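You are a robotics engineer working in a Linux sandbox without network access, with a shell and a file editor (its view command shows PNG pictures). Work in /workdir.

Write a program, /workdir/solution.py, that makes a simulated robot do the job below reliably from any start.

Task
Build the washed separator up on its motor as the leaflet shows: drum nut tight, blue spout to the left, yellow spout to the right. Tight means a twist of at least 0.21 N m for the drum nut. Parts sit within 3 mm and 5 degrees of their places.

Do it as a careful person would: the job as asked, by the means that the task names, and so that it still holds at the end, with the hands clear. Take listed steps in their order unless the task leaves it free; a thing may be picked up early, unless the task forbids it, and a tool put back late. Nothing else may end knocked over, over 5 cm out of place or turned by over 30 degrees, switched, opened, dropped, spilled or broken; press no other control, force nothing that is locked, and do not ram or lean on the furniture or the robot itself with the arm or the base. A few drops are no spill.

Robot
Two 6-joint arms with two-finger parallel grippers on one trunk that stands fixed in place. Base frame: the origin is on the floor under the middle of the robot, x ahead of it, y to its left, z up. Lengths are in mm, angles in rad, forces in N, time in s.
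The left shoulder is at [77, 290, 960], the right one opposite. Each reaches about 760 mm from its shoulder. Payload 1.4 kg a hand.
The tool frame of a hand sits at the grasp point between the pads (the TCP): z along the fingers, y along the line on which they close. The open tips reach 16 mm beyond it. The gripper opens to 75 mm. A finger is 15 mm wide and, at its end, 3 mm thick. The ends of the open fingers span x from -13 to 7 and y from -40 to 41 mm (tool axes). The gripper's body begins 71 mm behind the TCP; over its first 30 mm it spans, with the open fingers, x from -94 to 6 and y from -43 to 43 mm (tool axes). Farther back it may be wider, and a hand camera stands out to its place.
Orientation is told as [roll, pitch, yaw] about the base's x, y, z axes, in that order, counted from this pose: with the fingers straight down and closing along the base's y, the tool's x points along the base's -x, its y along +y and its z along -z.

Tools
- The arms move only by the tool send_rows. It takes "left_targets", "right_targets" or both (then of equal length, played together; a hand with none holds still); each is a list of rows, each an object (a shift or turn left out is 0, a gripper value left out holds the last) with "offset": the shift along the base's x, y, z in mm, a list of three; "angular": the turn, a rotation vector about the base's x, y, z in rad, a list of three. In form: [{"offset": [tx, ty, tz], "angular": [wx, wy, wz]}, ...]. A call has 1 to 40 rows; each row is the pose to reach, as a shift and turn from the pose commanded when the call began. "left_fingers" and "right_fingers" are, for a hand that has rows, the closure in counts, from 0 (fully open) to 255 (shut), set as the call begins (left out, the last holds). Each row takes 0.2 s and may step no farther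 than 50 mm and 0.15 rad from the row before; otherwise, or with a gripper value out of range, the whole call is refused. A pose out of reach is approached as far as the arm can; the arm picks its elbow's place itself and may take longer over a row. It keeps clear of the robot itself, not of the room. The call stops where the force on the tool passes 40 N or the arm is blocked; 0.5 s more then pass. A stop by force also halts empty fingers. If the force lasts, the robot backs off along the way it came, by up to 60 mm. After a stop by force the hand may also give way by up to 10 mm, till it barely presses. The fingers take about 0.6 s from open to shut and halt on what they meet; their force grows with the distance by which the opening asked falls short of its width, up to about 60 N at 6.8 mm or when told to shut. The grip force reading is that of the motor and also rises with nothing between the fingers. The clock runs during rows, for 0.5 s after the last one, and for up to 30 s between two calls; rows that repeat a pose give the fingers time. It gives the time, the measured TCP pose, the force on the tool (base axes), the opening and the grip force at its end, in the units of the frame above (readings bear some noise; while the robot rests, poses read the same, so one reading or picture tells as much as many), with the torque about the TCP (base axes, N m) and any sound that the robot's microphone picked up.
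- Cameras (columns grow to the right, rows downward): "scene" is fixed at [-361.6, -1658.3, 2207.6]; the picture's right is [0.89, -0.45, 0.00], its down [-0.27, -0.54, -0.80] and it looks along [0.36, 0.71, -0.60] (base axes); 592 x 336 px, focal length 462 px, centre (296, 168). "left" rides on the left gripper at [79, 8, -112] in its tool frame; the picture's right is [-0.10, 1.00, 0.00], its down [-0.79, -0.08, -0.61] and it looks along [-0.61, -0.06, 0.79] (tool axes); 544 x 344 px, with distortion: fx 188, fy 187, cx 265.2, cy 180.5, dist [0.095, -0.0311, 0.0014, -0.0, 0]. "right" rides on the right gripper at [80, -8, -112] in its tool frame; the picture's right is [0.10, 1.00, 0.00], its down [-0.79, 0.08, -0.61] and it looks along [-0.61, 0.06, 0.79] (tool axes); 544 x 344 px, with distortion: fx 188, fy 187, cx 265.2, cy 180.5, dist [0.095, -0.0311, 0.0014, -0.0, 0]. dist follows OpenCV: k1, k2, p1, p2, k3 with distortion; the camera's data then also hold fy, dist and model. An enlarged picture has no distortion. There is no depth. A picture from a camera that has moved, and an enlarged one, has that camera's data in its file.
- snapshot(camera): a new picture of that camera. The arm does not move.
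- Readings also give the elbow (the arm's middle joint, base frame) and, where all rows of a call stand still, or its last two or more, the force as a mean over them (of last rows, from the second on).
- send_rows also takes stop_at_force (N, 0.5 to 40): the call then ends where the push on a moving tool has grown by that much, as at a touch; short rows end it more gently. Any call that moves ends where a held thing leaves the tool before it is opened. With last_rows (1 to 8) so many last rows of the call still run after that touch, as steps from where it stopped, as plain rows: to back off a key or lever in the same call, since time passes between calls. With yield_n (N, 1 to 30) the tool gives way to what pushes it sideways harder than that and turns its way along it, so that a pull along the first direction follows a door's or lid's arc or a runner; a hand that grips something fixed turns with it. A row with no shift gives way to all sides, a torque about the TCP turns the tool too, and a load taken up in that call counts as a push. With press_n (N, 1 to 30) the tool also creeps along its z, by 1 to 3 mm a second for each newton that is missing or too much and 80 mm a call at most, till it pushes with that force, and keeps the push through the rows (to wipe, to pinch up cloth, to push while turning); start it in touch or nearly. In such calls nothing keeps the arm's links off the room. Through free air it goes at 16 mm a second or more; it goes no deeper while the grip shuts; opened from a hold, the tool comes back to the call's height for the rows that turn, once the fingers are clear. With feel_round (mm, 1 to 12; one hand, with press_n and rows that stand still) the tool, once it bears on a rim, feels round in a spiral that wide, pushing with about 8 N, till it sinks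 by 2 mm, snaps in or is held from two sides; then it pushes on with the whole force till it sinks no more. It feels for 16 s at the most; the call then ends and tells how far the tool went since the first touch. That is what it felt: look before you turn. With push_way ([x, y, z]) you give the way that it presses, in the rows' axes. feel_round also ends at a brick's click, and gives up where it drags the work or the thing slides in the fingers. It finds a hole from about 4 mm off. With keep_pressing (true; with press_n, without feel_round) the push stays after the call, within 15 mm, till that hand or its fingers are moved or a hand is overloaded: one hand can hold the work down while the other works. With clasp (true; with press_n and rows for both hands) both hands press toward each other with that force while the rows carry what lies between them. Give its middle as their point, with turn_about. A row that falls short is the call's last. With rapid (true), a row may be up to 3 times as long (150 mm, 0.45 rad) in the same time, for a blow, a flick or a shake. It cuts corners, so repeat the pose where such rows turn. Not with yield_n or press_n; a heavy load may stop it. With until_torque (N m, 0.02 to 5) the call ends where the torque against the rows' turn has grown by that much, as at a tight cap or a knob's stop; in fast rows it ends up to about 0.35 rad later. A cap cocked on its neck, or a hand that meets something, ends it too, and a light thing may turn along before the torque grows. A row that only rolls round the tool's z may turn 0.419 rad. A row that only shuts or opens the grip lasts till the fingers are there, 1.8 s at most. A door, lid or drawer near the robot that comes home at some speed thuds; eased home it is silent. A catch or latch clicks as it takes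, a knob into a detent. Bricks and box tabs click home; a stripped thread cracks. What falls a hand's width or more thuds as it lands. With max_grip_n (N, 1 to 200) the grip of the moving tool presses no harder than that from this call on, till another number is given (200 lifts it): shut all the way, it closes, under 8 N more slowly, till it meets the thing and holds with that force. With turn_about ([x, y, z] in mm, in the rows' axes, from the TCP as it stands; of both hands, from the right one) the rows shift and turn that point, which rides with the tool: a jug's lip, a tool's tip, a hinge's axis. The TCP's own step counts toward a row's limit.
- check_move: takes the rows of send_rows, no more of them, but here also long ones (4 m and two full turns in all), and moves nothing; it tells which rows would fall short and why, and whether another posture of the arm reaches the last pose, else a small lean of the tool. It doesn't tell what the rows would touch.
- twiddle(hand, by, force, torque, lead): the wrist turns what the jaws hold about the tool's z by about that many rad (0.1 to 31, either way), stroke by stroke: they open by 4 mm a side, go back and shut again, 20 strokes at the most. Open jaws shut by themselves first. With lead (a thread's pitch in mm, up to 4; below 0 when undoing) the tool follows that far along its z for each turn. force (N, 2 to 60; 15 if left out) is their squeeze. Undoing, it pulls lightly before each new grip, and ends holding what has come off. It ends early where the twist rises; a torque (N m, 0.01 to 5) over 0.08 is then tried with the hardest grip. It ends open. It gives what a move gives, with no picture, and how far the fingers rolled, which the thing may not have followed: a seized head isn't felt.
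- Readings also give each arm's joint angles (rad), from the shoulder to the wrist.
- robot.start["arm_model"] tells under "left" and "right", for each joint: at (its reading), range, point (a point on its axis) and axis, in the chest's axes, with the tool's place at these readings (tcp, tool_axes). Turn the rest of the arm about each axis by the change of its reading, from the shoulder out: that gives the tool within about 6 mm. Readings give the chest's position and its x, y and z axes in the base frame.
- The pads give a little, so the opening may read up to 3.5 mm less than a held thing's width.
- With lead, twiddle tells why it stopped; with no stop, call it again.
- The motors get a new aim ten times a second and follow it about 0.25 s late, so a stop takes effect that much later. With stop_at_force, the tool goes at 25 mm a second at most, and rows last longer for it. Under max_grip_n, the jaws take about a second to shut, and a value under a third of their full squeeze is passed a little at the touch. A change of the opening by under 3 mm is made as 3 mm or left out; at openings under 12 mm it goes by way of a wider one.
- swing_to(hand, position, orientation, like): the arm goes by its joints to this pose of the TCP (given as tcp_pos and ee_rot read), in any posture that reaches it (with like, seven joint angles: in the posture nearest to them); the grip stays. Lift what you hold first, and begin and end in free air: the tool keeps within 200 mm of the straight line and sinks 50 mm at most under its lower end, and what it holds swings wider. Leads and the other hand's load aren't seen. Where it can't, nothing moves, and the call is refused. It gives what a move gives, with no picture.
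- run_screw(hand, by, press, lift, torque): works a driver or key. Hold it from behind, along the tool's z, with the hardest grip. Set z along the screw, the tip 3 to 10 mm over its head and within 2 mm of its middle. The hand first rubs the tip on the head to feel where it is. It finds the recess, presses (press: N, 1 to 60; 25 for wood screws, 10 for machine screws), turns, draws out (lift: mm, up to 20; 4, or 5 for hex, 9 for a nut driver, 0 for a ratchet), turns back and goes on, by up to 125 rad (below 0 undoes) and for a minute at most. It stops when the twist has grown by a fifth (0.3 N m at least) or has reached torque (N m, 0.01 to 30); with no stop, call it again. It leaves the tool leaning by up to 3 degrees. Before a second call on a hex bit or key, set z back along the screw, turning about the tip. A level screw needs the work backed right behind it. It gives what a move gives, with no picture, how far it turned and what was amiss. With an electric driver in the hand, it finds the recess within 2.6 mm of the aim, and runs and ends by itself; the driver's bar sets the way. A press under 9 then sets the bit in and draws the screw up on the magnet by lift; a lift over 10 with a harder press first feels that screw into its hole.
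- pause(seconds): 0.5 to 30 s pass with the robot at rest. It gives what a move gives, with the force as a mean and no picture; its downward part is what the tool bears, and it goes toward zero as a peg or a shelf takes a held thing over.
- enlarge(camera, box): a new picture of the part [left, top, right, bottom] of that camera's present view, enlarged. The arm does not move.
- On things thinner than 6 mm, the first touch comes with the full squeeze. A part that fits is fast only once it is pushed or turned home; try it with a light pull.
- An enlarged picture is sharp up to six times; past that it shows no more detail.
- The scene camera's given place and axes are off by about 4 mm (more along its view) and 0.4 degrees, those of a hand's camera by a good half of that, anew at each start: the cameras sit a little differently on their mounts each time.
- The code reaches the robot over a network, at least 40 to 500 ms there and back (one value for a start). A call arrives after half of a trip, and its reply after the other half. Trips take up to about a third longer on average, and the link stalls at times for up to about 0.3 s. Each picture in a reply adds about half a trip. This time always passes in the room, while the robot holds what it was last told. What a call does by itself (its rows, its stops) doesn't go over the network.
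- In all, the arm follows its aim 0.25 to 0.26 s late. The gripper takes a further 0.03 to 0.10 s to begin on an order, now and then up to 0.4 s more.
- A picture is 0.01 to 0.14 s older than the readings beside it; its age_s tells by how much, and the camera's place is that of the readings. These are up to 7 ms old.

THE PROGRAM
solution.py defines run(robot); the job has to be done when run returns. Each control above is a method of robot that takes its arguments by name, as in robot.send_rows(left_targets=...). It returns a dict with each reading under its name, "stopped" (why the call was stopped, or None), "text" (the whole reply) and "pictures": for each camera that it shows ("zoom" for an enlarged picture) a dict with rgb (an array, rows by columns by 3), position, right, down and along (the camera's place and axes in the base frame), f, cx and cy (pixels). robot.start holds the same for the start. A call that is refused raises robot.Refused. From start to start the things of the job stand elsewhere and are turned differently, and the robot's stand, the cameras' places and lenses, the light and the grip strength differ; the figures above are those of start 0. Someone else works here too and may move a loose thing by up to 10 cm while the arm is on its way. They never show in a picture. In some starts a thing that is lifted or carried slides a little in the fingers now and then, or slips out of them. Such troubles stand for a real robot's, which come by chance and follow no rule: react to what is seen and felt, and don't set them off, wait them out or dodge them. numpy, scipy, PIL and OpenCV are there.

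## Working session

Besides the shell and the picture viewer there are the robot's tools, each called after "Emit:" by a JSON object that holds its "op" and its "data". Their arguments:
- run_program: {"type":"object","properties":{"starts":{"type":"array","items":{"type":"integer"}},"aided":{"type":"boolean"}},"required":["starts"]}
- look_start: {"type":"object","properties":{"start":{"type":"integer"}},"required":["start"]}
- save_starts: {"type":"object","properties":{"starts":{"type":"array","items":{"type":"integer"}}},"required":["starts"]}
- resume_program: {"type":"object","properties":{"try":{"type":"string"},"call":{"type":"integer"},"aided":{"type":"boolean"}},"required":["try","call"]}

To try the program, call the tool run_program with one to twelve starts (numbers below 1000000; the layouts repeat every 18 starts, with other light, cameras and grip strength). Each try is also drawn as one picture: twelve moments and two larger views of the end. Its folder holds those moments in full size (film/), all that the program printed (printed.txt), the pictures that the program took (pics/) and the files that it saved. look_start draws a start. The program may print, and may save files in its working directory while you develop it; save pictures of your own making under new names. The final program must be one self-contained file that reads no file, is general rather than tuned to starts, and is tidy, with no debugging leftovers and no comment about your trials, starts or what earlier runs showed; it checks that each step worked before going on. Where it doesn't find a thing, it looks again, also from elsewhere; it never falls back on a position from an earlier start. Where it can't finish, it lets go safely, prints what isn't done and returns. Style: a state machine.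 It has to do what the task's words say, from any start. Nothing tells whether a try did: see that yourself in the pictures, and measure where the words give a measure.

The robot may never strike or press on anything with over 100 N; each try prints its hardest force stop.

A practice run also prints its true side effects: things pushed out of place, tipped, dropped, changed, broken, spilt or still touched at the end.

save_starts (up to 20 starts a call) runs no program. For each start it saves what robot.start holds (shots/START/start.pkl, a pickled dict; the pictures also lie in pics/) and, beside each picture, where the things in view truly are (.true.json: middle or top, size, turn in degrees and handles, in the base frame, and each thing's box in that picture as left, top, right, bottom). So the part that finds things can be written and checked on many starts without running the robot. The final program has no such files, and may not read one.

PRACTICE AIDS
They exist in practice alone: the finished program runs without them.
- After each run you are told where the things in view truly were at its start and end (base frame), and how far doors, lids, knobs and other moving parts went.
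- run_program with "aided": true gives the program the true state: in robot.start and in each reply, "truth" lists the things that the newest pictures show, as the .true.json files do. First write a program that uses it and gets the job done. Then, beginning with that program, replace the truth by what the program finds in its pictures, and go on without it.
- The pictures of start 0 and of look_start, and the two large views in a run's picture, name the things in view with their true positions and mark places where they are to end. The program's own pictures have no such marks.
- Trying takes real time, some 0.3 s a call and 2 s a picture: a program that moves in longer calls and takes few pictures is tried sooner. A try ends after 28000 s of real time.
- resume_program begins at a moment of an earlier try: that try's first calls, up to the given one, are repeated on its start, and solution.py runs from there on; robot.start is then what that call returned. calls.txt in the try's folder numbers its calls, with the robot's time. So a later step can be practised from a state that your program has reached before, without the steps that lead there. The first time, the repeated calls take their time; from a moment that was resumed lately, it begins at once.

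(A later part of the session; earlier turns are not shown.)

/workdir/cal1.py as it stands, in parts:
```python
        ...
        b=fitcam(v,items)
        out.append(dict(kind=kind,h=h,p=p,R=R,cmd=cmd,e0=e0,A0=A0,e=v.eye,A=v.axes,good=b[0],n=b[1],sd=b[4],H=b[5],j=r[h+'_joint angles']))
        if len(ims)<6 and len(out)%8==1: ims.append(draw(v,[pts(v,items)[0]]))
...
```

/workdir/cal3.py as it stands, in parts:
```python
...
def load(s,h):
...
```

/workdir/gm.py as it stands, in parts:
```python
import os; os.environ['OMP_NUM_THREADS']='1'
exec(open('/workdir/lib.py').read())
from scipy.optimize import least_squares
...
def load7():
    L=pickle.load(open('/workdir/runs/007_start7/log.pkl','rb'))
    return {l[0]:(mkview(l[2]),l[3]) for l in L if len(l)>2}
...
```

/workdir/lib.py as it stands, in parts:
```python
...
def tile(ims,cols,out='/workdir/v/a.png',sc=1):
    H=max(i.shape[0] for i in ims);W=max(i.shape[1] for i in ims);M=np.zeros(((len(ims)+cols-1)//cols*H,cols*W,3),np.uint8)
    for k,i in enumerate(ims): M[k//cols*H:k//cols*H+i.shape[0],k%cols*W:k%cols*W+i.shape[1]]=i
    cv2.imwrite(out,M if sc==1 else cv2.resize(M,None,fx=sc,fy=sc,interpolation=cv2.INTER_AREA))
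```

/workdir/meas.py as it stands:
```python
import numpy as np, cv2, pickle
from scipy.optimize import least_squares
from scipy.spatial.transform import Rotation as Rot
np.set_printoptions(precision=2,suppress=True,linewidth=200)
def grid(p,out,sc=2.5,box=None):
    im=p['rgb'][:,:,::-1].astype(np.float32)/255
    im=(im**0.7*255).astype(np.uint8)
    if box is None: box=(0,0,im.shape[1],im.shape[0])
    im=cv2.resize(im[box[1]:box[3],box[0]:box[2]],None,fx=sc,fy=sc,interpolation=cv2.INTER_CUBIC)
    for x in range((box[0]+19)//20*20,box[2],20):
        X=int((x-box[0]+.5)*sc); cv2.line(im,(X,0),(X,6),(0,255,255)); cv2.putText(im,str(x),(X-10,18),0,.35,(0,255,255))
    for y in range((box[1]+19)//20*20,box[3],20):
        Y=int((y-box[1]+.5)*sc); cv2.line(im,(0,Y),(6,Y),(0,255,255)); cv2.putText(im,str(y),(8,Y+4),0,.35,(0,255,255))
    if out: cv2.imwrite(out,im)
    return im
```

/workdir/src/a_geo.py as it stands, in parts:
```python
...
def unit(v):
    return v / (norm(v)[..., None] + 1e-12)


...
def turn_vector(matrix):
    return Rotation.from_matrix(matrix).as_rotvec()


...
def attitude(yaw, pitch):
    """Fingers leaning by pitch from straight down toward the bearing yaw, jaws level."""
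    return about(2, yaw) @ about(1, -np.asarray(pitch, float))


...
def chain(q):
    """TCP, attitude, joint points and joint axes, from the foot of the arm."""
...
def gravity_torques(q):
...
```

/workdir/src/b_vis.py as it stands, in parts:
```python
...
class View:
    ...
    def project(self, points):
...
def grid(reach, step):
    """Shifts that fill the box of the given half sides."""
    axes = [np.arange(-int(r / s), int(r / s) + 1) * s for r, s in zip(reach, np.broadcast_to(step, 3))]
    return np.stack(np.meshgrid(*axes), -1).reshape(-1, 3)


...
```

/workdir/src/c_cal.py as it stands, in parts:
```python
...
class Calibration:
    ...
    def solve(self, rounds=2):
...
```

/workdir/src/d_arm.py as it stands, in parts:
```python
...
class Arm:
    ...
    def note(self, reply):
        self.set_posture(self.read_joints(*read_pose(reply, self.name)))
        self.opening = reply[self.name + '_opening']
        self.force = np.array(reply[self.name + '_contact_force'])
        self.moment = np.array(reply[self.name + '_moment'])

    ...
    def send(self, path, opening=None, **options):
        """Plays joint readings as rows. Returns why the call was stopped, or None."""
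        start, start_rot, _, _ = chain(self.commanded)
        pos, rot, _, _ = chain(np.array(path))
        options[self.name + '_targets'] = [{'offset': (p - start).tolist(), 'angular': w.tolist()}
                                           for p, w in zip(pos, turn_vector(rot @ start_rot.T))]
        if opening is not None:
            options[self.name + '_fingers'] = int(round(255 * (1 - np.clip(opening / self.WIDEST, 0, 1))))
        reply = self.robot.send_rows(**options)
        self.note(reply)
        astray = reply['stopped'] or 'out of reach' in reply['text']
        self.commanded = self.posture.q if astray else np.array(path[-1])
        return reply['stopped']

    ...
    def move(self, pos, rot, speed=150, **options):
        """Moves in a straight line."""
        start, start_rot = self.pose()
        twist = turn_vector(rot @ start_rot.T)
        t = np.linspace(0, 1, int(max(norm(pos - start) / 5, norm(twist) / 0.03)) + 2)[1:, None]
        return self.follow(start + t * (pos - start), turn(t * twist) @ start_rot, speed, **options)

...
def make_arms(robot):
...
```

View /workdir/v/a.png

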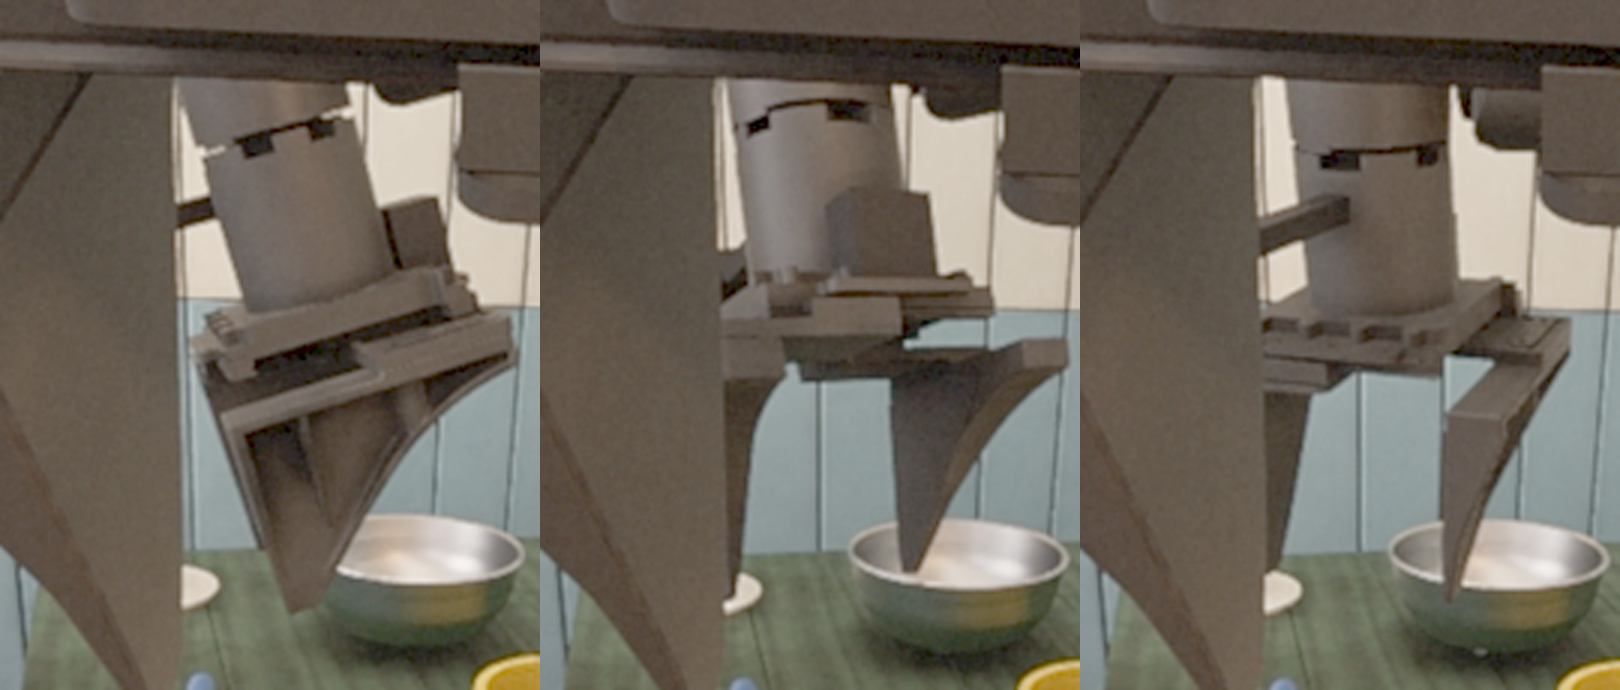

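```bash
cd /workdir && cat > solution.py <<'EOF'
import os; os.environ['OMP_NUM_THREADS']='1'
exec(open('/workdir/lib.py').read())
def run(robot):
    cal,arms=make_arms(robot); log=[]; rng=np.random.default_rng(1)
    L,R=arms['left'],arms['right']
    def both(pl,pr,tag):
        o={}
        for a,path in((L,pl),(R,pr)):
            s,sr,_,_=chain(a.commanded); pos,rot,_,_=chain(np.array(path))
            o[a.name+'_targets']=[{'offset':(p-s).tolist(),'angular':w.tolist()} for p,w in zip(pos,turn_vector(rot@sr.T))]
        r=robot.send_rows(**o)
        for a,path in((L,pl),(R,pr)):
            a.note(r); a.commanded=np.array(path[-1])
            log.append((tag,a.name,np.array(path),a.posture.q,np.array(r[a.name+'_joint angles']),a.force,a.moment,r['stopped']))
        return r
    for rl,pl,rr,pr in[(500,.45,620,.8),(400,0.1,480,.5)]:
        L.move(L.foot*FLAT+[rl,0,920],attitude(0,pl)); R.move(R.foot*FLAT+[rr,0,920],attitude(0,pr))
        q0=[L.commanded.copy(),R.commanded.copy()]
        for k in range(36):
            s=rng.choice([1.,2,4,7])*1e-3
            d=[a.commanded+rng.normal(0,s,6)-.1*(a.commanded-q) for a,q in zip((L,R),q0)]
            r=both([d[0]]*2,[d[1]]*2,'walk')
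            if k%6==0: both([L.commanded]*3,[R.commanded]*3,'still')
        if rl==500: print(r['text'])
        for k in range(24):
            d=[q+rng.normal(0,.015,6) for q in q0]; mode=k%4
            amp=[[2.2,1.9,1.6,1.3,1.05,.8,.55,.3],[1.6,1.3,1.1,.9,.7,.5],[3,2.6,2.2,1.8,1.5,1.2,.9,.6],[2,1.5,1,.5]][mode]; rep=[1,2,1,2][mode]
            w=np.repeat([a*(-1)**i for i,a in enumerate(amp)]+[0],rep)[:,None]*Arm.FRICTION_LAG
            both(np.vstack([q0[0]*0+d[0],d[0]+w]),np.vstack([d[1],d[1]+w]),f'dither{mode}')
    pickle.dump(log,open('log.pkl','wb'))
EOF
```

```text
(no output)
```

Emit:
{"op": "run_program", "data": {"starts": [7,8,5]}}

```text
start 7: the program ran to its end; ended at 247 s after 136 calls; force stops 0; side effects: none; picture: runs/008_start7/film.png
truly, at the start (base frame, mm): drum base middle [412.0, 113.0, 771.0], turned 144.0 degrees; rubber ring middle [565.0, -308.0, 752.0], turned -87.0 degrees; cone disc middle [462.0, -50.0, 758.0], turned -87.0 degrees; cone disc middle [467.0, -138.0, 758.0], turned -87.0 degrees; cone disc middle [472.0, -225.0, 758.0], turned -87.0 degrees; cone disc middle [477.0, -313.0, 758.0], turned -87.0 degrees; cone disc middle [550.0, -45.0, 758.0], turned -87.0 degrees; cone disc middle [555.0, -133.0, 758.0], turned -87.0 degrees; dividing disc middle [560.0, -220.0, 763.0], turned -87.0 degrees; drum cover middle [347.0, 2.0, 754.0], turned -69.0 degrees; skim milk spout middle [377.0, 312.0, 747.0], turned 82.0 degrees; cream spout middle [638.0, 253.0, 755.0], turned -21.0 degrees; float chamber middle [364.0, 619.0, 751.0], turned 125.0 degrees; float middle [338.0, -312.0, 741.0], turned 31.0 degrees; milk bowl middle [562.0, 488.0, 769.0], turned -76.0 degrees; milk plug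 middle [347.0, -216.0, 780.0], turned -83.0 degrees
truly, at the end (base frame, mm): drum base middle [412.0, 113.0, 771.0], turned 144.0 degrees; rubber ring middle [565.0, -308.0, 752.0], turned -87.0 degrees; cone disc middle [462.0, -50.0, 758.0], turned -87.0 degrees; cone disc middle [467.0, -138.0, 758.0], turned -87.0 degrees; cone disc middle [472.0, -225.0, 758.0], turned -87.0 degrees; cone disc middle [477.0, -313.0, 758.0], turned -87.0 degrees; cone disc middle [550.0, -45.0, 758.0], turned -87.0 degrees; cone disc middle [555.0, -133.0, 758.0], turned -87.0 degrees; dividing disc middle [560.0, -220.0, 763.0], turned -87.0 degrees; drum cover middle [347.0, 2.0, 754.0], turned -69.0 degrees; skim milk spout middle [377.0, 312.0, 747.0], turned 82.0 degrees; cream spout middle [638.0, 253.0, 755.0], turned -21.0 degrees; float chamber middle [364.0, 619.0, 751.0], turned 125.0 degrees; float middle [338.0, -312.0, 741.0], turned 31.0 degrees; milk bowl middle [562.0, 488.0, 769.0], turned -76.0 degrees; milk plug middle [347.0, -216.0, 780.0], turned -83.0 degrees
time: 53.2
left_tcp_pos: [560.6, 297.5, 924.0]
left_ee_rot: [0.009, -0.461, -0.009]
left_contact_force: [0.9, -0.8, -0.6]
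left_moment: [0.01, 0.0, 0.02]
left_opening: 75.0
left_gripper_force: 0.2
left_joint angles: [0.007, 0.656, 0.0, 1.197, 0.827, 1.58, 0.0]
left_elbow: [241.0, 298.9, 1169.0]
right_tcp_pos: [689.2, -287.8, 932.8]
right_ee_rot: [0.016, -0.85, 0.009]
right_contact_force: [0.7, -0.4, 0.8]
right_moment: [0.0, 0.02, -0.02]
right_opening: 75.0
right_gripper_force: 0.0
right_joint angles: [0.017, 0.892, 0.0, 0.923, 0.476, 1.562, 0.005]
right_elbow: [286.0, -296.0, 1126.1]
left joints allow a turn about the tool's z of: [2.094, -2.094]
right joints allow a turn about the tool's z of: [2.094, -2.094]
chest position: [-0.0, -0.1, 959.9]
chest axes: [[1.0, 0.0, 0.0], [0.0, 1.0, 0.0], [0.0, 0.0, 1.0]]

start 8: the program ran to its end; ended at 273 s after 136 calls; force stops 0; side effects: none; picture: runs/008_start8/film.png
truly, at the start (base frame, mm): drum base middle [366.0, 181.0, 771.0], turned 87.0 degrees; rubber ring middle [557.0, -294.0, 752.0], turned -92.0 degrees; cone disc middle [477.0, -27.0, 758.0], turned -92.0 degrees; cone disc middle [475.0, -115.0, 758.0], turned -92.0 degrees; cone disc middle [472.0, -203.0, 758.0], turned -92.0 degrees; cone disc middle [469.0, -291.0, 758.0], turned -92.0 degrees; cone disc middle [565.0, -30.0, 758.0], turned -92.0 degrees; cone disc middle [563.0, -118.0, 758.0], turned -92.0 degrees; dividing disc middle [560.0, -206.0, 763.0], turned -92.0 degrees; drum cover middle [362.0, 68.0, 754.0], turned -97.0 degrees; skim milk spout middle [384.0, 355.0, 747.0], turned 99.0 degrees; cream spout middle [582.0, 280.0, 755.0], turned 178.0 degrees; float chamber middle [427.0, 547.0, 751.0], turned -104.0 degrees; float middle [318.0, -317.0, 741.0], turned -157.0 degrees; milk bowl middle [645.0, 484.0, 769.0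], turned 55.0 degrees; milk plug middle [354.0, -191.0, 780.0], turned -85.0 degrees
truly, at the end (base frame, mm): drum base middle [366.0, 181.0, 771.0], turned 87.0 degrees; rubber ring middle [557.0, -294.0, 752.0], turned -92.0 degrees; cone disc middle [477.0, -27.0, 758.0], turned -92.0 degrees; cone disc middle [475.0, -115.0, 758.0], turned -92.0 degrees; cone disc middle [472.0, -203.0, 758.0], turned -92.0 degrees; cone disc middle [469.0, -291.0, 758.0], turned -92.0 degrees; cone disc middle [565.0, -30.0, 758.0], turned -92.0 degrees; cone disc middle [563.0, -118.0, 758.0], turned -92.0 degrees; dividing disc middle [560.0, -206.0, 763.0], turned -92.0 degrees; drum cover middle [362.0, 68.0, 754.0], turned -97.0 degrees; skim milk spout middle [384.0, 355.0, 747.0], turned 99.0 degrees; cream spout middle [582.0, 280.0, 755.0], turned 178.0 degrees; float chamber middle [427.0, 547.0, 751.0], turned -104.0 degrees; float middle [318.0, -317.0, 741.0], turned -157.0 degrees; milk bowl middle [645.0, 484.0, 769.0], turned 55.0 degrees; milk plug middle [354.0, -191.0, 780.0], turned -85.0 degrees
time: 62.1
left_tcp_pos: [560.9, 298.4, 925.2]
left_ee_rot: [0.005, -0.463, -0.008]
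left_contact_force: [-2.2, 0.8, -0.6]
left_moment: [-0.02, -0.03, 0.02]
left_opening: 74.9
left_gripper_force: 0.0
left_joint angles: [0.005, 0.654, 0.0, 1.194, 0.829, 1.574, -0.003]
left_elbow: [240.9, 298.9, 1169.0]
right_tcp_pos: [687.6, -288.6, 929.8]
right_ee_rot: [0.016, -0.843, 0.005]
right_contact_force: [0.9, 0.3, -0.3]
right_moment: [0.02, 0.03, 0.0]
right_opening: 74.9
right_gripper_force: 0.1
right_joint angles: [0.016, 0.89, 0.0, 0.935, 0.471, 1.562, 0.007]
right_elbow: [285.0, -295.8, 1126.0]
left joints allow a turn about the tool's z of: [2.094, -2.094]
right joints allow a turn about the tool's z of: [2.094, -2.094]
chest position: [-0.2, 0.0, 960.0]
chest axes: [[1.0, 0.0, 0.0], [0.0, 1.0, 0.0], [0.0, 0.0, 1.0]]

start 5: the program ran to its end; ended at 255 s after 136 calls; force stops 0; side effects: none; picture: runs/008_start5/film.png
truly, at the start (base frame, mm): drum base middle [331.0, 241.0, 771.0], turned -1.0 degrees; rubber ring middle [521.0, -214.0, 752.0], turned -92.0 degrees; cone disc middle [444.0, 53.0, 758.0], turned -92.0 degrees; cone disc middle [441.0, -35.0, 758.0], turned -92.0 degrees; cone disc middle [437.0, -123.0, 758.0], turned -92.0 degrees; cone disc middle [433.0, -211.0, 758.0], turned -92.0 degrees; cone disc middle [532.0, 49.0, 758.0], turned -92.0 degrees; cone disc middle [528.0, -38.0, 758.0], turned -92.0 degrees; dividing disc middle [525.0, -126.0, 763.0], turned -92.0 degrees; drum cover middle [208.0, 65.0, 754.0], turned -139.0 degrees; skim milk spout middle [313.0, 405.0, 747.0], turned 91.0 degrees; cream spout middle [504.0, 386.0, 755.0], turned -179.0 degrees; float chamber middle [317.0, 591.0, 751.0], turned 105.0 degrees; float middle [326.0, 25.0, 741.0], turned 101.0 degrees; milk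 bowl middle [565.0, 612.0, 769.0], turned -164.0 degrees; milk plug middle [339.0, -207.0, 780.0], turned -70.0 degrees
truly, at the end (base frame, mm): drum base middle [331.0, 241.0, 771.0], turned -1.0 degrees; rubber ring middle [521.0, -214.0, 752.0], turned -92.0 degrees; cone disc middle [444.0, 53.0, 758.0], turned -92.0 degrees; cone disc middle [441.0, -35.0, 758.0], turned -92.0 degrees; cone disc middle [437.0, -123.0, 758.0], turned -92.0 degrees; cone disc middle [433.0, -211.0, 758.0], turned -92.0 degrees; cone disc middle [532.0, 49.0, 758.0], turned -92.0 degrees; cone disc middle [528.0, -38.0, 758.0], turned -92.0 degrees; dividing disc middle [525.0, -126.0, 763.0], turned -92.0 degrees; drum cover middle [208.0, 65.0, 754.0], turned -139.0 degrees; skim milk spout middle [313.0, 405.0, 747.0], turned 91.0 degrees; cream spout middle [504.0, 386.0, 755.0], turned -179.0 degrees; float chamber middle [317.0, 591.0, 751.0], turned 105.0 degrees; float middle [326.0, 25.0, 741.0], turned 101.0 degrees; milk bowl middle [565.0, 612.0, 769.0], turned -164.0 degrees; milk plug middle [339.0, -207.0, 780.0], turned -70.0 degrees
time: 55.7
left_tcp_pos: [561.7, 298.6, 925.8]
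left_ee_rot: [0.007, -0.464, -0.007]
left_contact_force: [0.2, 0.5, 1.0]
left_moment: [0.0, 0.01, 0.01]
left_opening: 75.0
left_gripper_force: 0.0
left_joint angles: [0.005, 0.658, 0.0, 1.187, 0.833, 1.578, -0.002]
left_elbow: [240.9, 298.8, 1168.9]
right_tcp_pos: [689.6, -287.5, 934.6]
right_ee_rot: [0.014, -0.852, 0.009]
right_contact_force: [-0.7, -0.8, 0.6]
right_moment: [0.02, 0.01, 0.03]
right_opening: 75.0
right_gripper_force: 0.1
right_joint angles: [0.017, 0.894, 0.0, 0.915, 0.482, 1.564, 0.005]
right_elbow: [286.1, -295.7, 1124.9]
left joints allow a turn about the tool's z of: [2.094, -2.094]
right joints allow a turn about the tool's z of: [2.094, -2.094]
chest position: [0.1, -0.0, 959.9]
chest axes: [[1.0, 0.0, 0.0], [0.0, 1.0, 0.0], [0.0, 0.0, 1.0]]
```

```bash
cd /workdir && cat > f1.py <<'EOF'
exec(open('gm.py').read())
import matplotlib; matplotlib.use('Agg'); import matplotlib.pyplot as plt
fig,ax=plt.subplots(4,6,figsize=(18,11))
for si,s in enumerate((7,8,5)):
    G=pickle.load(open(f'runs/008_start{s}/log.pkl','rb'))
    for hi,h in enumerate(HANDS):
        g=[l for l in G if l[1]==h]
        C=np.array([l[2][-1] for l in g]);Q=np.array([l[3] for l in g]);tag=np.array([l[0] for l in g])
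        for part,sl in enumerate((slice(0,66),slice(66,132))):
            c,q,t=C[sl],Q[sl],tag[sl]
            dq=np.diff(q,axis=0)*1e3; e=((c-q)*1e3)[1:]; w=t[1:]=='walk'
            if si<2 and part==0:
                for j in range(6): ax[si*2+hi,j].plot(dq[w,j],e[w,j],'.'); ax[si*2+hi,j].plot(dq[t[1:]=='still',j],e[t[1:]=='still',j],'r.'); ax[si*2+hi,j].grid(True)
            out=[]
            for m in range(4):
                k=t==f'dither{m}'; P=chain(q[k])[0]-chain(c[k])[0]
                out.append(f'{P.mean(0).round(1)} sd {P.std(0).round(2)}')
            print(s,h,part,' | '.join(out))
            k=t=='dither1'; print('     joint mean',((c-q)[k].mean(0)*1e3).round(1),'sd',((c-q)[k].std(0)*1e3).round(1),'tau',gravity_torques(q[-1]).round(1))
plt.tight_layout();plt.savefig('v/a.png',dpi=80)
EOF
python3 f1.py
```

```text
Traceback (most recent call last):
  File "/workdir/f1.py", line 2, in <module>
    import matplotlib; matplotlib.use('Agg'); import matplotlib.pyplot as plt
    ^^^^^^^^^^^^^^^^^
ModuleNotFoundError: No module named 'matplotlib'
```

View /workdir/v/a.png

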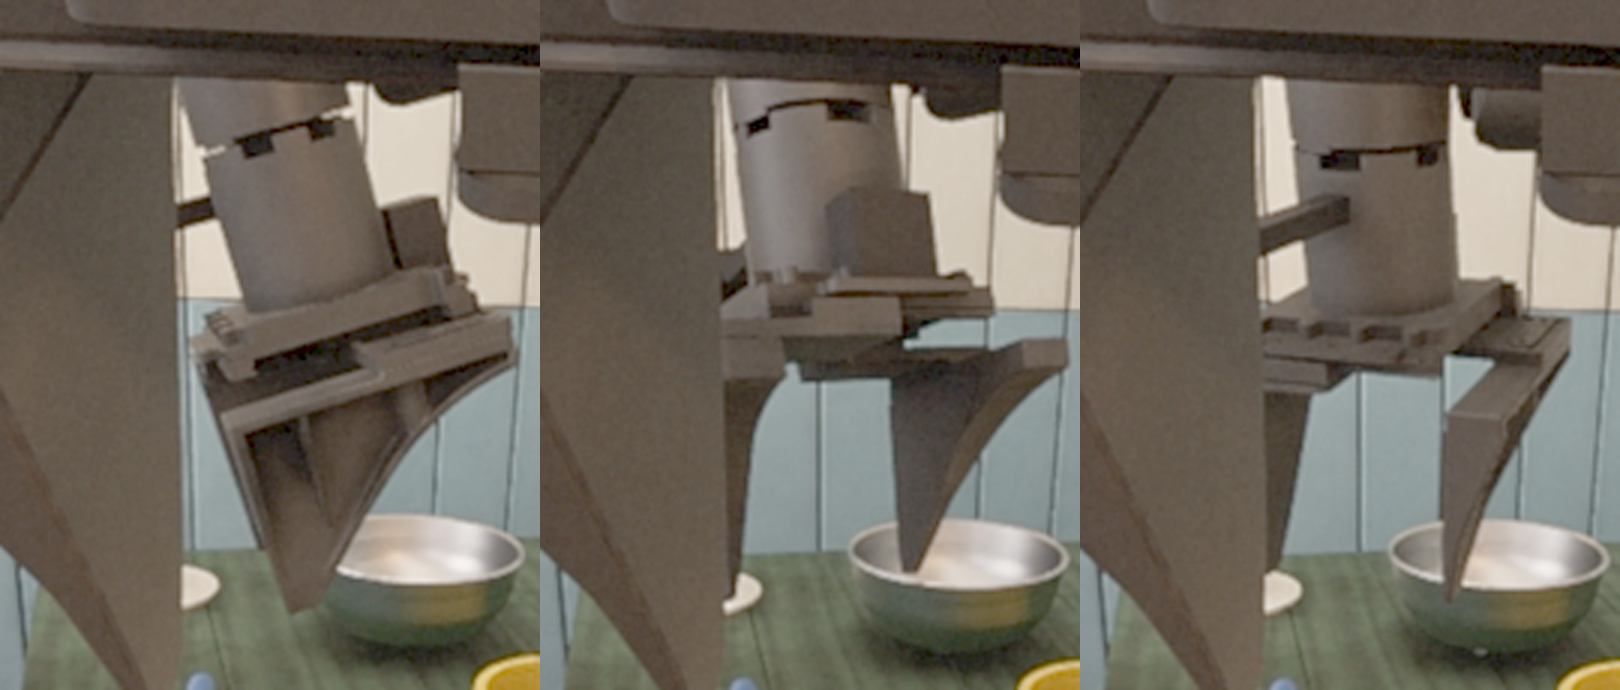

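```bash
cd /workdir && cat >> gm.py <<'EOF'
def scatter(sets,xr,yr,size=(260,220),label=''):
    im=np.full((size[1],size[0],3),255,np.uint8); f=lambda x,y:(int((x-xr[0])/(xr[1]-xr[0])*size[0]),int((yr[1]-y)/(yr[1]-yr[0])*size[1]))
    cv2.line(im,f(0,yr[0]),f(0,yr[1]),(180,180,180));cv2.line(im,f(xr[0],0),f(xr[1],0),(180,180,180));cv2.rectangle(im,(0,0),size,(0,0,0))
    for k,(x,y) in enumerate(sets):
        for a,b in zip(x,y): cv2.circle(im,f(a,b),2,[(200,0,0),(0,0,220),(0,150,0),(0,150,200)][k%4],-1)
    cv2.putText(im,f'{label} x{xr} y{yr}',(3,12),0,.35,(0,0,0)); return im
EOF
python3 - <<'EOF'
s=open('/workdir/f1.py').read()
s=s.replace("import matplotlib; matplotlib.use('Agg'); import matplotlib.pyplot as plt\nfig,ax=plt.subplots(4,6,figsize=(18,11))","ims=[]")
s=s.replace("ax[si*2+hi,j].plot(dq[w,j],e[w,j],'.'); ax[si*2+hi,j].plot(dq[t[1:]=='still',j],e[t[1:]=='still',j],'r.'); ax[si*2+hi,j].grid(True)","ims.append(scatter([(dq[w,j],e[w,j]),(dq[t[1:]=='still',j],e[t[1:]=='still',j])],(-8,8),(-10,10),label=f'{s}{h[0]}{j+1}'))")
s=s.replace("plt.tight_layout();plt.savefig('v/a.png',dpi=80)","tile(ims,6)")
open('/workdir/f1.py','w').write(s)
EOF
python3 f1.py
```

```text
7 left 0 [-0.4  0.1 -1.2] sd [0.26 0.5  0.64] | [ 0.2  0.3 -0.9] sd [0.34 0.84 0.72] | [-0.4  0.5 -1.2] sd [0.57 0.31 0.52] | [ 0.1 -0.1 -1.2] sd [0.76 0.34 0.85]
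     joint mean [-0.8 -0.  -3.7  4.4  0.8  0.8] sd [1.7 2.  3.7 2.9 1.4 1.5] tau [ 0.  10.6  5.8  0.8 -0.   0. ]
7 left 1 [-0.3 -0.  -0.1] sd [0.32 0.35 0.42] | [-0.1 -0.1 -0.7] sd [0.33 0.37 0.74] | [-0.  -0.1 -0.7] sd [0.57 0.5  0.67] | [-0.6  0.3 -1.2] sd [0.53 0.22 0.77]
     joint mean [ 0.5  1.6 -5.2  4.7 -0.5  0.4] sd [0.5 1.5 3.  2.6 1.3 1.1] tau [ 0.   9.7  5.3  0.3 -0.   0. ]
7 right 0 [-0.   0.3 -0.2] sd [0.21 0.25 1.19] | [ 0.2 -0.2 -0.8] sd [0.21 0.81 1.04] | [ 0.3 -0.4 -0.7] sd [0.54 0.48 1.47] | [ 0.3 -0.  -1.8] sd [0.45 0.27 1.16]
     joint mean [ 0.2 -4.7  7.1 -5.6  0.6  0.8] sd [1.3 2.2 4.7 3.6 0.8 1.1] tau [ 0.  12.5  6.3  1.2 -0.   0. ]
7 right 1 [ 0.   0.2 -0.6] sd [0.19 0.88 0.92] | [ 0.4  0.5 -0.6] sd [0.33 0.45 0.61] | [ 0.2  0.5 -0.6] sd [0.47 0.83 1.03] | [ 0.   0.3 -1.3] sd [0.54 0.47 0.89]
     joint mean [-1.3 -4.   4.2 -2.3  0.9 -0.2] sd [1.6 1.3 1.4 2.  2.3 1. ] tau [ 0.  10.   5.8  0.8  0.  -0. ]
8 left 0 [-0.3  0.3 -0.5] sd [0.4  0.87 1.04] | [-0.   0.4 -0.3] sd [0.3  0.6  0.19] | [-0.4  0.8 -0.8] sd [0.8  0.59 1.41] | [ 0.1 -0.1 -0.6] sd [0.87 0.83 1.63]
     joint mean [-1.1  1.3 -3.7  3.6  1.1 -0.2] sd [1.1 1.6 3.2 3.  1.3 1.3] tau [ 0.  10.6  5.8  0.8 -0.   0. ]
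8 left 1 [-0.6  0.4 -0.1] sd [0.37 0.53 0.79] | [-0.1  0.2 -0.7] sd [0.63 0.85 0.38] | [-0.1 -0.  -0.2] sd [0.41 0.55 0.97] | [-0.5  0.6 -0.9] sd [0.39 0.25 1.43]
     joint mean [-0.6  0.9 -3.9  3.6  0.4  0.1] sd [2.1 1.9 2.3 1.1 1.6 1.6] tau [ 0.   9.7  5.3  0.3 -0.   0. ]
8 right 0 [-0.1  0.1  0.1] sd [0.53 0.47 1.3 ] | [ 0.2  0.  -1. ] sd [0.3  0.69 1.13] | [-0.7  0.3 -1.4] sd [0.7  0.57 1.6 ] | [ 0.1  0.4 -0. ] sd [0.41 0.56 1.24]
     joint mean [-0.2 -6.1  9.6 -7.7  0.6  0. ] sd [0.9 2.  2.9 4.1 1.9 1.4] tau [ 0.  12.4  6.3  1.2 -0.   0. ]
8 right 1 [ 0.1  0.1 -1. ] sd [0.31 0.48 0.64] | [ 0.2  0.4 -0.4] sd [0.58 0.73 0.87] | [ 0.2  0.2 -0.1] sd [0.73 0.3  0.94] | [ 0.2 -0.1 -0.6] sd [0.72 0.29 1.46]
     joint mean [-1.5 -1.6  1.1 -0.3  2.2  1.5] sd [1.5 2.1 1.8 1.9 1.  1.1] tau [ 0.  10.   5.8  0.8  0.  -0. ]
5 left 0 [-0.3  0.1 -0.1] sd [0.35 0.65 0.86] | [-0.1  0.4 -1. ] sd [0.31 0.33 0.75] | [ 0.   0.3 -0.7] sd [0.34 0.95 0.79] | [-0.1  0.1 -1.2] sd [0.42 0.22 1.25]
     joint mean [-2.1 -0.9 -2.3  2.   4.3  0.5] sd [1.  2.1 2.8 2.1 1.6 1.3] tau [ 0.  10.6  5.8  0.8 -0.   0. ]
5 left 1 [-0.6  0.6 -0.7] sd [0.45 0.38 0.53] | [-0.8  0.3 -0.9] sd [0.39 0.25 0.53] | [-0.4  0.3 -1.2] sd [0.34 0.55 0.48] | [-0.5  0.7 -1.5] sd [0.18 0.26 0.82]
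     joint mean [-1.7  1.3 -5.8  2.8  2.8  2.5] sd [0.6 1.6 2.5 1.5 1.7 1.2] tau [ 0.   9.7  5.3  0.3 -0.   0. ]
5 right 0 [ 0.2  0.4 -0.2] sd [0.45 0.26 1.53] | [ 0.8  0.1 -0.2] sd [0.4  0.75 1.22] | [ 0.5  0.7 -1. ] sd [0.32 0.54 1.26] | [ 0.5  0.4 -1. ] sd [0.35 0.52 1.45]
     joint mean [-0.9 -5.1  8.6 -4.   3.2  0.2] sd [1.  2.7 4.2 3.6 2.3 1.4] tau [ 0.  12.5  6.3  1.2 -0.   0. ]
5 right 1 [ 0.7 -0.3 -0.9] sd [0.47 0.63 1.15] | [ 0.4  0.2 -0.6] sd [0.5  0.33 0.99] | [ 0.4  0.5 -0.6] sd [0.41 0.39 0.49] | [ 0.9  0.8 -0.1] sd [0.37 0.56 0.65]
     joint mean [-1.3 -3.9  4.2 -2.6  2.3  0.6] sd [0.8 1.3 1.5 0.8 0.9 1.6] tau [ 0.  10.   5.8  0.9  0.  -0. ]
```

View /workdir/v/a.png

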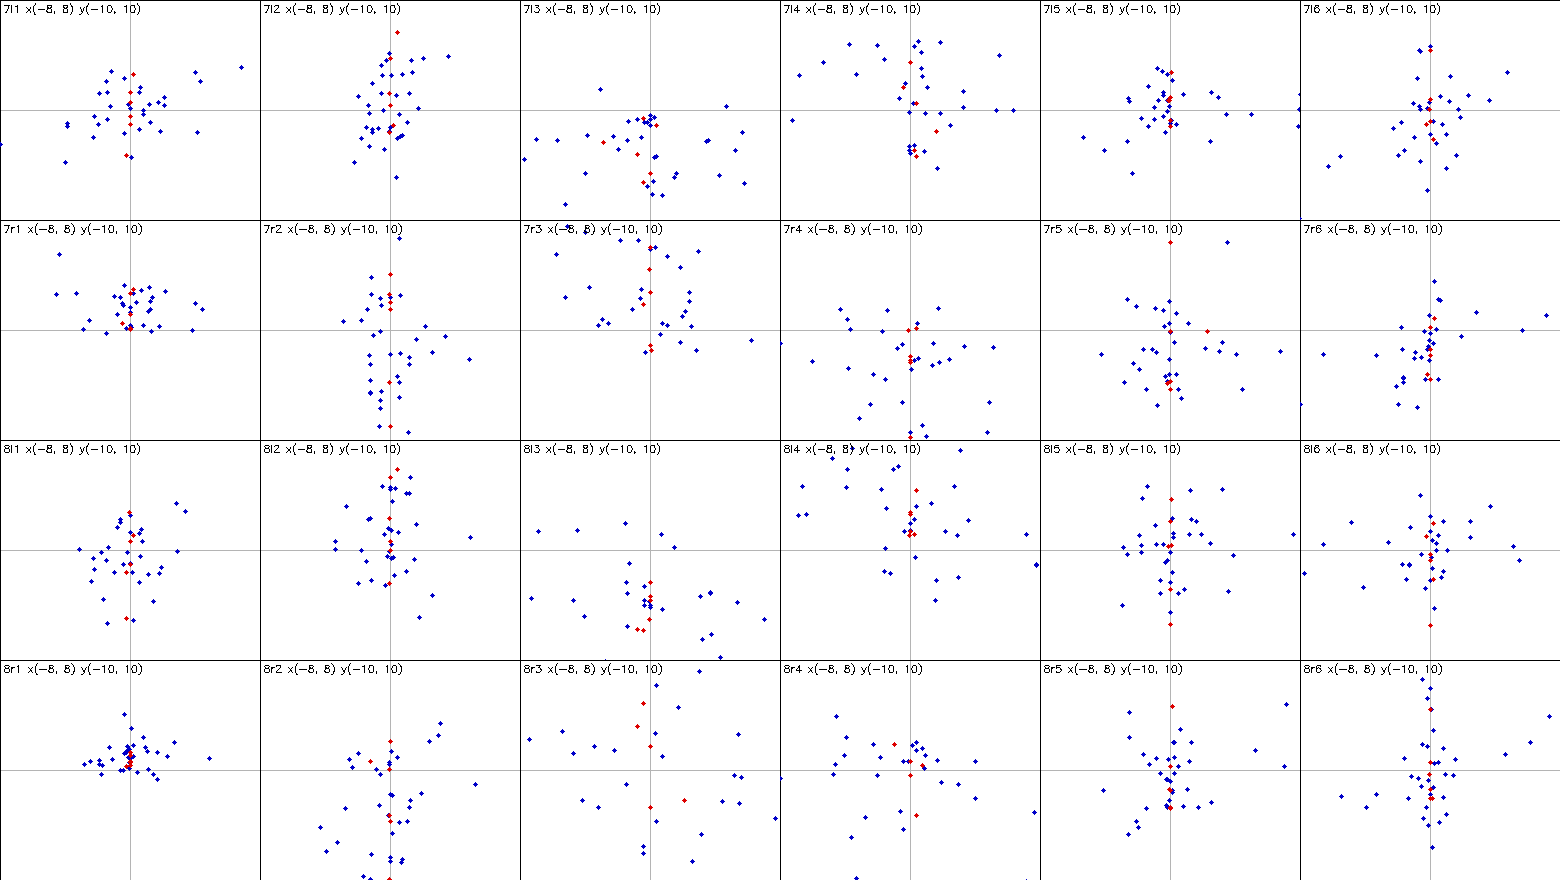

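```bash
cd /workdir && cat > f2.py <<'EOF'
exec(open('gm.py').read())
G=pickle.load(open(f'runs/008_start7/log.pkl','rb'))
g=[l for l in G if l[1]=='left']
C=np.array([l[2][-1] for l in g]);Q=np.array([l[3] for l in g]);J=np.array([l[4] for l in g])[:,[0,1,3,4,5,6]]-[0,0,0,0,np.pi/2,0]
print(((J-Q)*1e3).std(0),((J+Q)*1e3).std(0))
np.set_printoptions(precision=1)
for k in range(0,30): print(g[k][0][:2],(C[k]-C[0])*1e3,(Q[k]-C[0])*1e3,(chain(Q[k])[0]-chain(C[k])[0]))
EOF
python3 f2.py
```

```text
[20.55  1.03  1.71  1.47  0.93  0.86] [  0.67  83.21 104.52 338.25  23.33  28.37]
wa [0. 0. 0. 0. 0. 0.] [-3.4 -7.6  4.8  3.4 -0.8  1.5] [-1.7 -1.9  1.9]
st [0. 0. 0. 0. 0. 0.] [-3.2 -7.1  4.   3.7 -0.9  1.3] [-1.6 -1.8  1.9]
wa [-0.8 -2.   2.7 -0.  -1.3 -3. ] [-4.3 -7.1  4.   3.7  1.6  2.3] [-1.  -1.5  1.8]
wa [-1.1 -2.3  2.9  0.   0.9 -3.7] [-2.2 -5.7  1.   5.3  0.7  0.4] [-0.7 -0.8  1.9]
wa [-0.5 -1.7 -2.1 -2.9  0.4 -7. ] [-1.  -4.9  0.4 -1.9  0.5  0.3] [-0.7 -0.6  0.7]
wa [-6.3  3.5 -5.1  3.4 -7.2  0.2] [-4.8 -1.3 -1.5  3.4 -3.5  0.1] [-0.7  1.4  1.2]
wa [-13.6   4.5  -7.6   4.5  -1.3 -11.3] [-8.8  0.  -5.3  5.9 -2.7 -6.2] [-0.7  1.9  1.3]
wa [-13.1   1.   -6.8   3.    0.3  -9.6] [-8.7 -0.5 -5.7  6.8 -3.2 -7.1] [-1.1  1.5  0.1]
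st [-13.1   1.   -6.8   3.    0.3  -9.6] [-9.  -0.5 -6.   7.2 -3.1 -6.9] [-1.1  1.4  0.2]
wa [-10.2   2.7  -2.4   3.5  -0.2  -9.6] [-8.4 -0.4 -0.3  0.4 -2.9 -6.5] [0.4 0.3 1.1]
wa [-8.4  2.3 -1.2  4.2  0.1 -9.4] [-6.5  0.8  5.5 -1.6 -3.7 -8.3] [-0.2  0.3 -1. ]
wa [ -6.1   2.   -0.8   2.2   1.  -10.4] [-6.6 -0.3  5.7 -0.8  1.4 -8.2] [-0.8 -0.3 -0.7]
wa [-6.9  2.4 -1.3  1.3  0.4 -8.8] [-8.4 -0.8  6.5 -1.1  1.7 -7.4] [-1.2 -0.6 -0.8]
wa [-6.3  0.9 -2.   2.4  0.3 -7.8] [-4.3 -0.4  0.8  2.2 -0.8 -8.4] [-0.6  0.9 -0.2]
wa [-7.1 -1.3 -3.3  1.2  3.4 -9.3] [-6.5 -1.7  2.4 -3.1  2.2 -8.2] [-0.4  0.1 -1.4]
st [-7.1 -1.3 -3.3  1.2  3.4 -9.3] [-6.5 -1.7  2.4 -3.1  2.2 -8.2] [-0.4  0.1 -1.4]
wa [-6.   0.1 -1.4  4.9  3.4 -9.4] [-5.6  0.   2.8 -1.3  1.8 -7.2] [ 0.4 -0.2 -0.9]
wa [-7.9 -4.6  1.5  9.5  4.9 -7.7] [-7.  -1.3  2.6 10.2  1.7 -7.8] [-0.6 -0.1 -2. ]
wa [-18.2  -3.1  -1.6  16.9  11.1 -25.8] [-15.   -0.6   1.2  10.7   9.7 -15.9] [ 0.7  0.9 -1.7]
wa [-12.5  -4.9  -0.4  13.7   9.8 -25.7] [-12.9  -2.4   5.5   9.1   9.  -21.4] [-0.5 -0.5 -2.8]
wa [-15.3  -5.5  -8.3   9.1   7.3 -25.3] [-13.2  -3.9   0.3   5.8   6.5 -23.7] [-1.4  0.9 -3.3]
wa [-16.5  -3.9  -9.5   6.5   7.2 -21.9] [-15.2  -2.8  -3.7   6.8   6.4 -21.9] [-1.5  0.5 -2.4]
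st [-16.5  -3.9  -9.5   6.5   7.2 -21.9] [-15.2  -2.6  -6.6   8.5   6.3 -21.9] [-1.2  0.5 -1.7]
wa [-15.7  -4.7  -8.2   5.5   6.6 -21.2] [-15.2  -2.1  -7.3   8.8   6.3 -21.9] [-1.1  0.3 -1.8]
wa [-14.4  -4.1  -7.9   5.4   5.4 -19.8] [-14.3  -2.1  -7.3   8.7   5.9 -22.7] [-1.   0.3 -1.4]
wa [-14.1  -3.7  -8.2   4.7   4.7 -16.9] [-14.3  -2.1  -7.3   8.7   5.9 -22.7] [-1.2  0.4 -1.3]
wa [ -6.8  -3.7 -19.5   8.5  10.1 -18.2] [-10.2  -3.4 -15.    8.7   8.5 -19. ] [-1.1 -2.  -1.6]
wa [ -9.1  -3.8 -19.1   9.4   9.3 -14.7] [-11.7  -3.8 -14.8   8.9   7.2 -17.8] [-0.9 -1.5 -1.4]
wa [ -9.5  -6.9 -21.8   9.3   6.3  -3.1] [-11.1  -4.9 -14.9   8.3   7.2  -4.1] [-1.5 -0.6 -3.2]
st [ -9.5  -6.9 -21.8   9.3   6.3  -3.1] [-11.1  -4.9 -15.3   8.7   7.2  -4.1] [-1.5 -0.6 -3.1]
```

```bash
cd /workdir && cat > f2.py <<'EOF'
exec(open('gm.py').read())
X=[];Y=[];PX=[];PY=[]
for s in (7,8,5):
  G=pickle.load(open(f'runs/008_start{s}/log.pkl','rb'))
  for h in HANDS:
    g=[l for l in G if l[1]==h]
    for sl in (slice(0,66),slice(66,132)):
        gg=g[sl]; C=np.array([l[2][-1] for l in gg]);Q=np.array([l[3] for l in gg]);t=np.array([l[0] for l in gg])
        b=(C-Q).mean(0); w=t[1:]=='walk'
        X.append((C[1:]-Q[:-1]-b)[w]);Y.append((C[1:]-Q[1:]-b)[w])
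        PC,PQ=chain(C)[0],chain(Q)[0]; b=(PC-PQ).mean(0)
        PX.append((PC[1:]-PQ[:-1]-b)[w]);PY.append((PC[1:]-PQ[1:]-b)[w])
X,Y,PX,PY=[np.vstack(a) for a in(X,Y,PX,PY)]
ims=[scatter([(X[:,j]*1e3,Y[:,j]*1e3)],(-20,20),(-10,10),(400,260),f'J{j+1}') for j in range(6)]+[scatter([(PX[:,j],PY[:,j])],(-8,8),(-4,4),(400,260),'xyz'[j]) for j in range(3)]
tile(ims,3)
EOF
python3 f2.py
```

```text
(no output)
```

View /workdir/v/a.png

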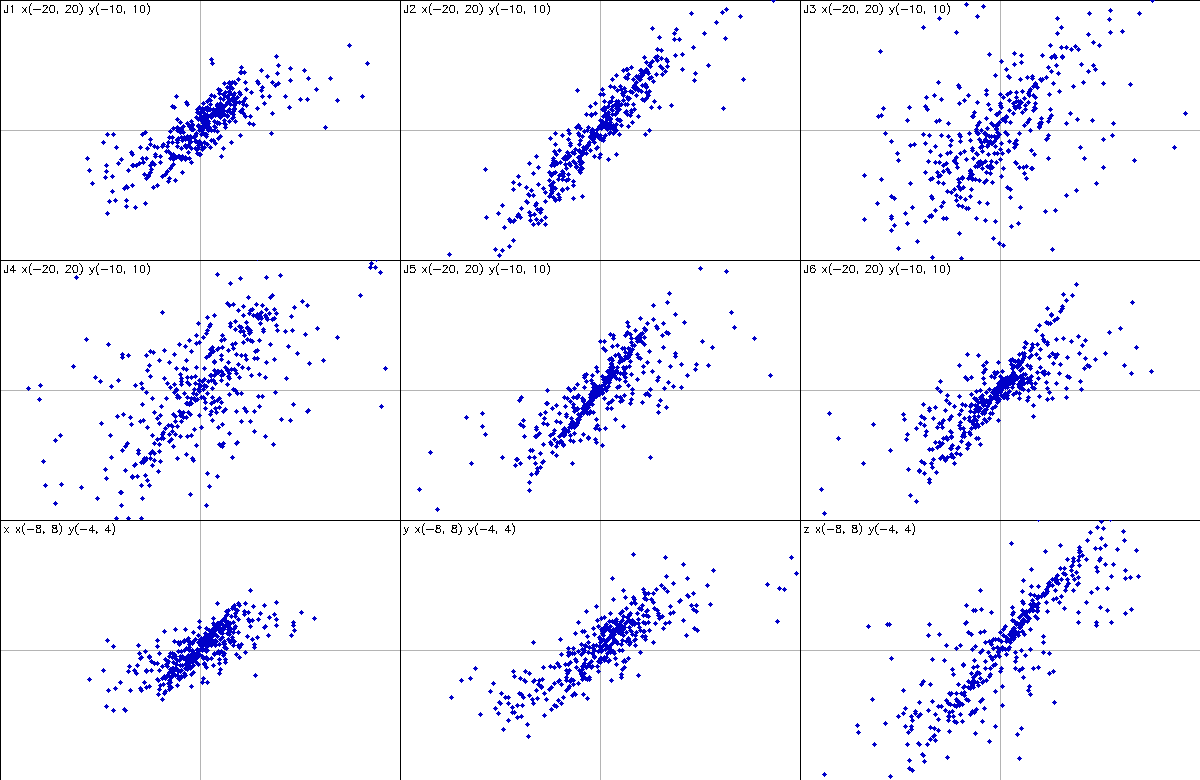

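```bash
cd /workdir && cat >> gm.py <<'EOF'
def ray(v,u,w): return unit(v.axes@np.r_[(np.array([u,w])-v.centre)/v.focal,1])
def tri(*obs):
    A=sum(np.eye(3)-np.outer(d,d) for d in [ray(*o) for o in obs]); b=sum((np.eye(3)-np.outer(d,d))@o[0].eye for o in obs for d in [ray(*o)])
    p=np.linalg.solve(A,b); return p,[np.round(o[0].project(p)-o[1:],1).tolist() for o in obs]
def onz(v,u,w,z): d=ray(v,u,w); return v.eye+d*(z-v.eye[2])/d[2]
EOF
python3 - <<'EOF'
exec(open('/workdir/gm.py').read())
from meas import grid as G
V=load7()
tile([G({'rgb':V[n][0].rgb},None,1.6) for n in('ring0','ring1','blue0','blue1','motor0','motor1')],2)
EOF
```

```text
(no output)
```

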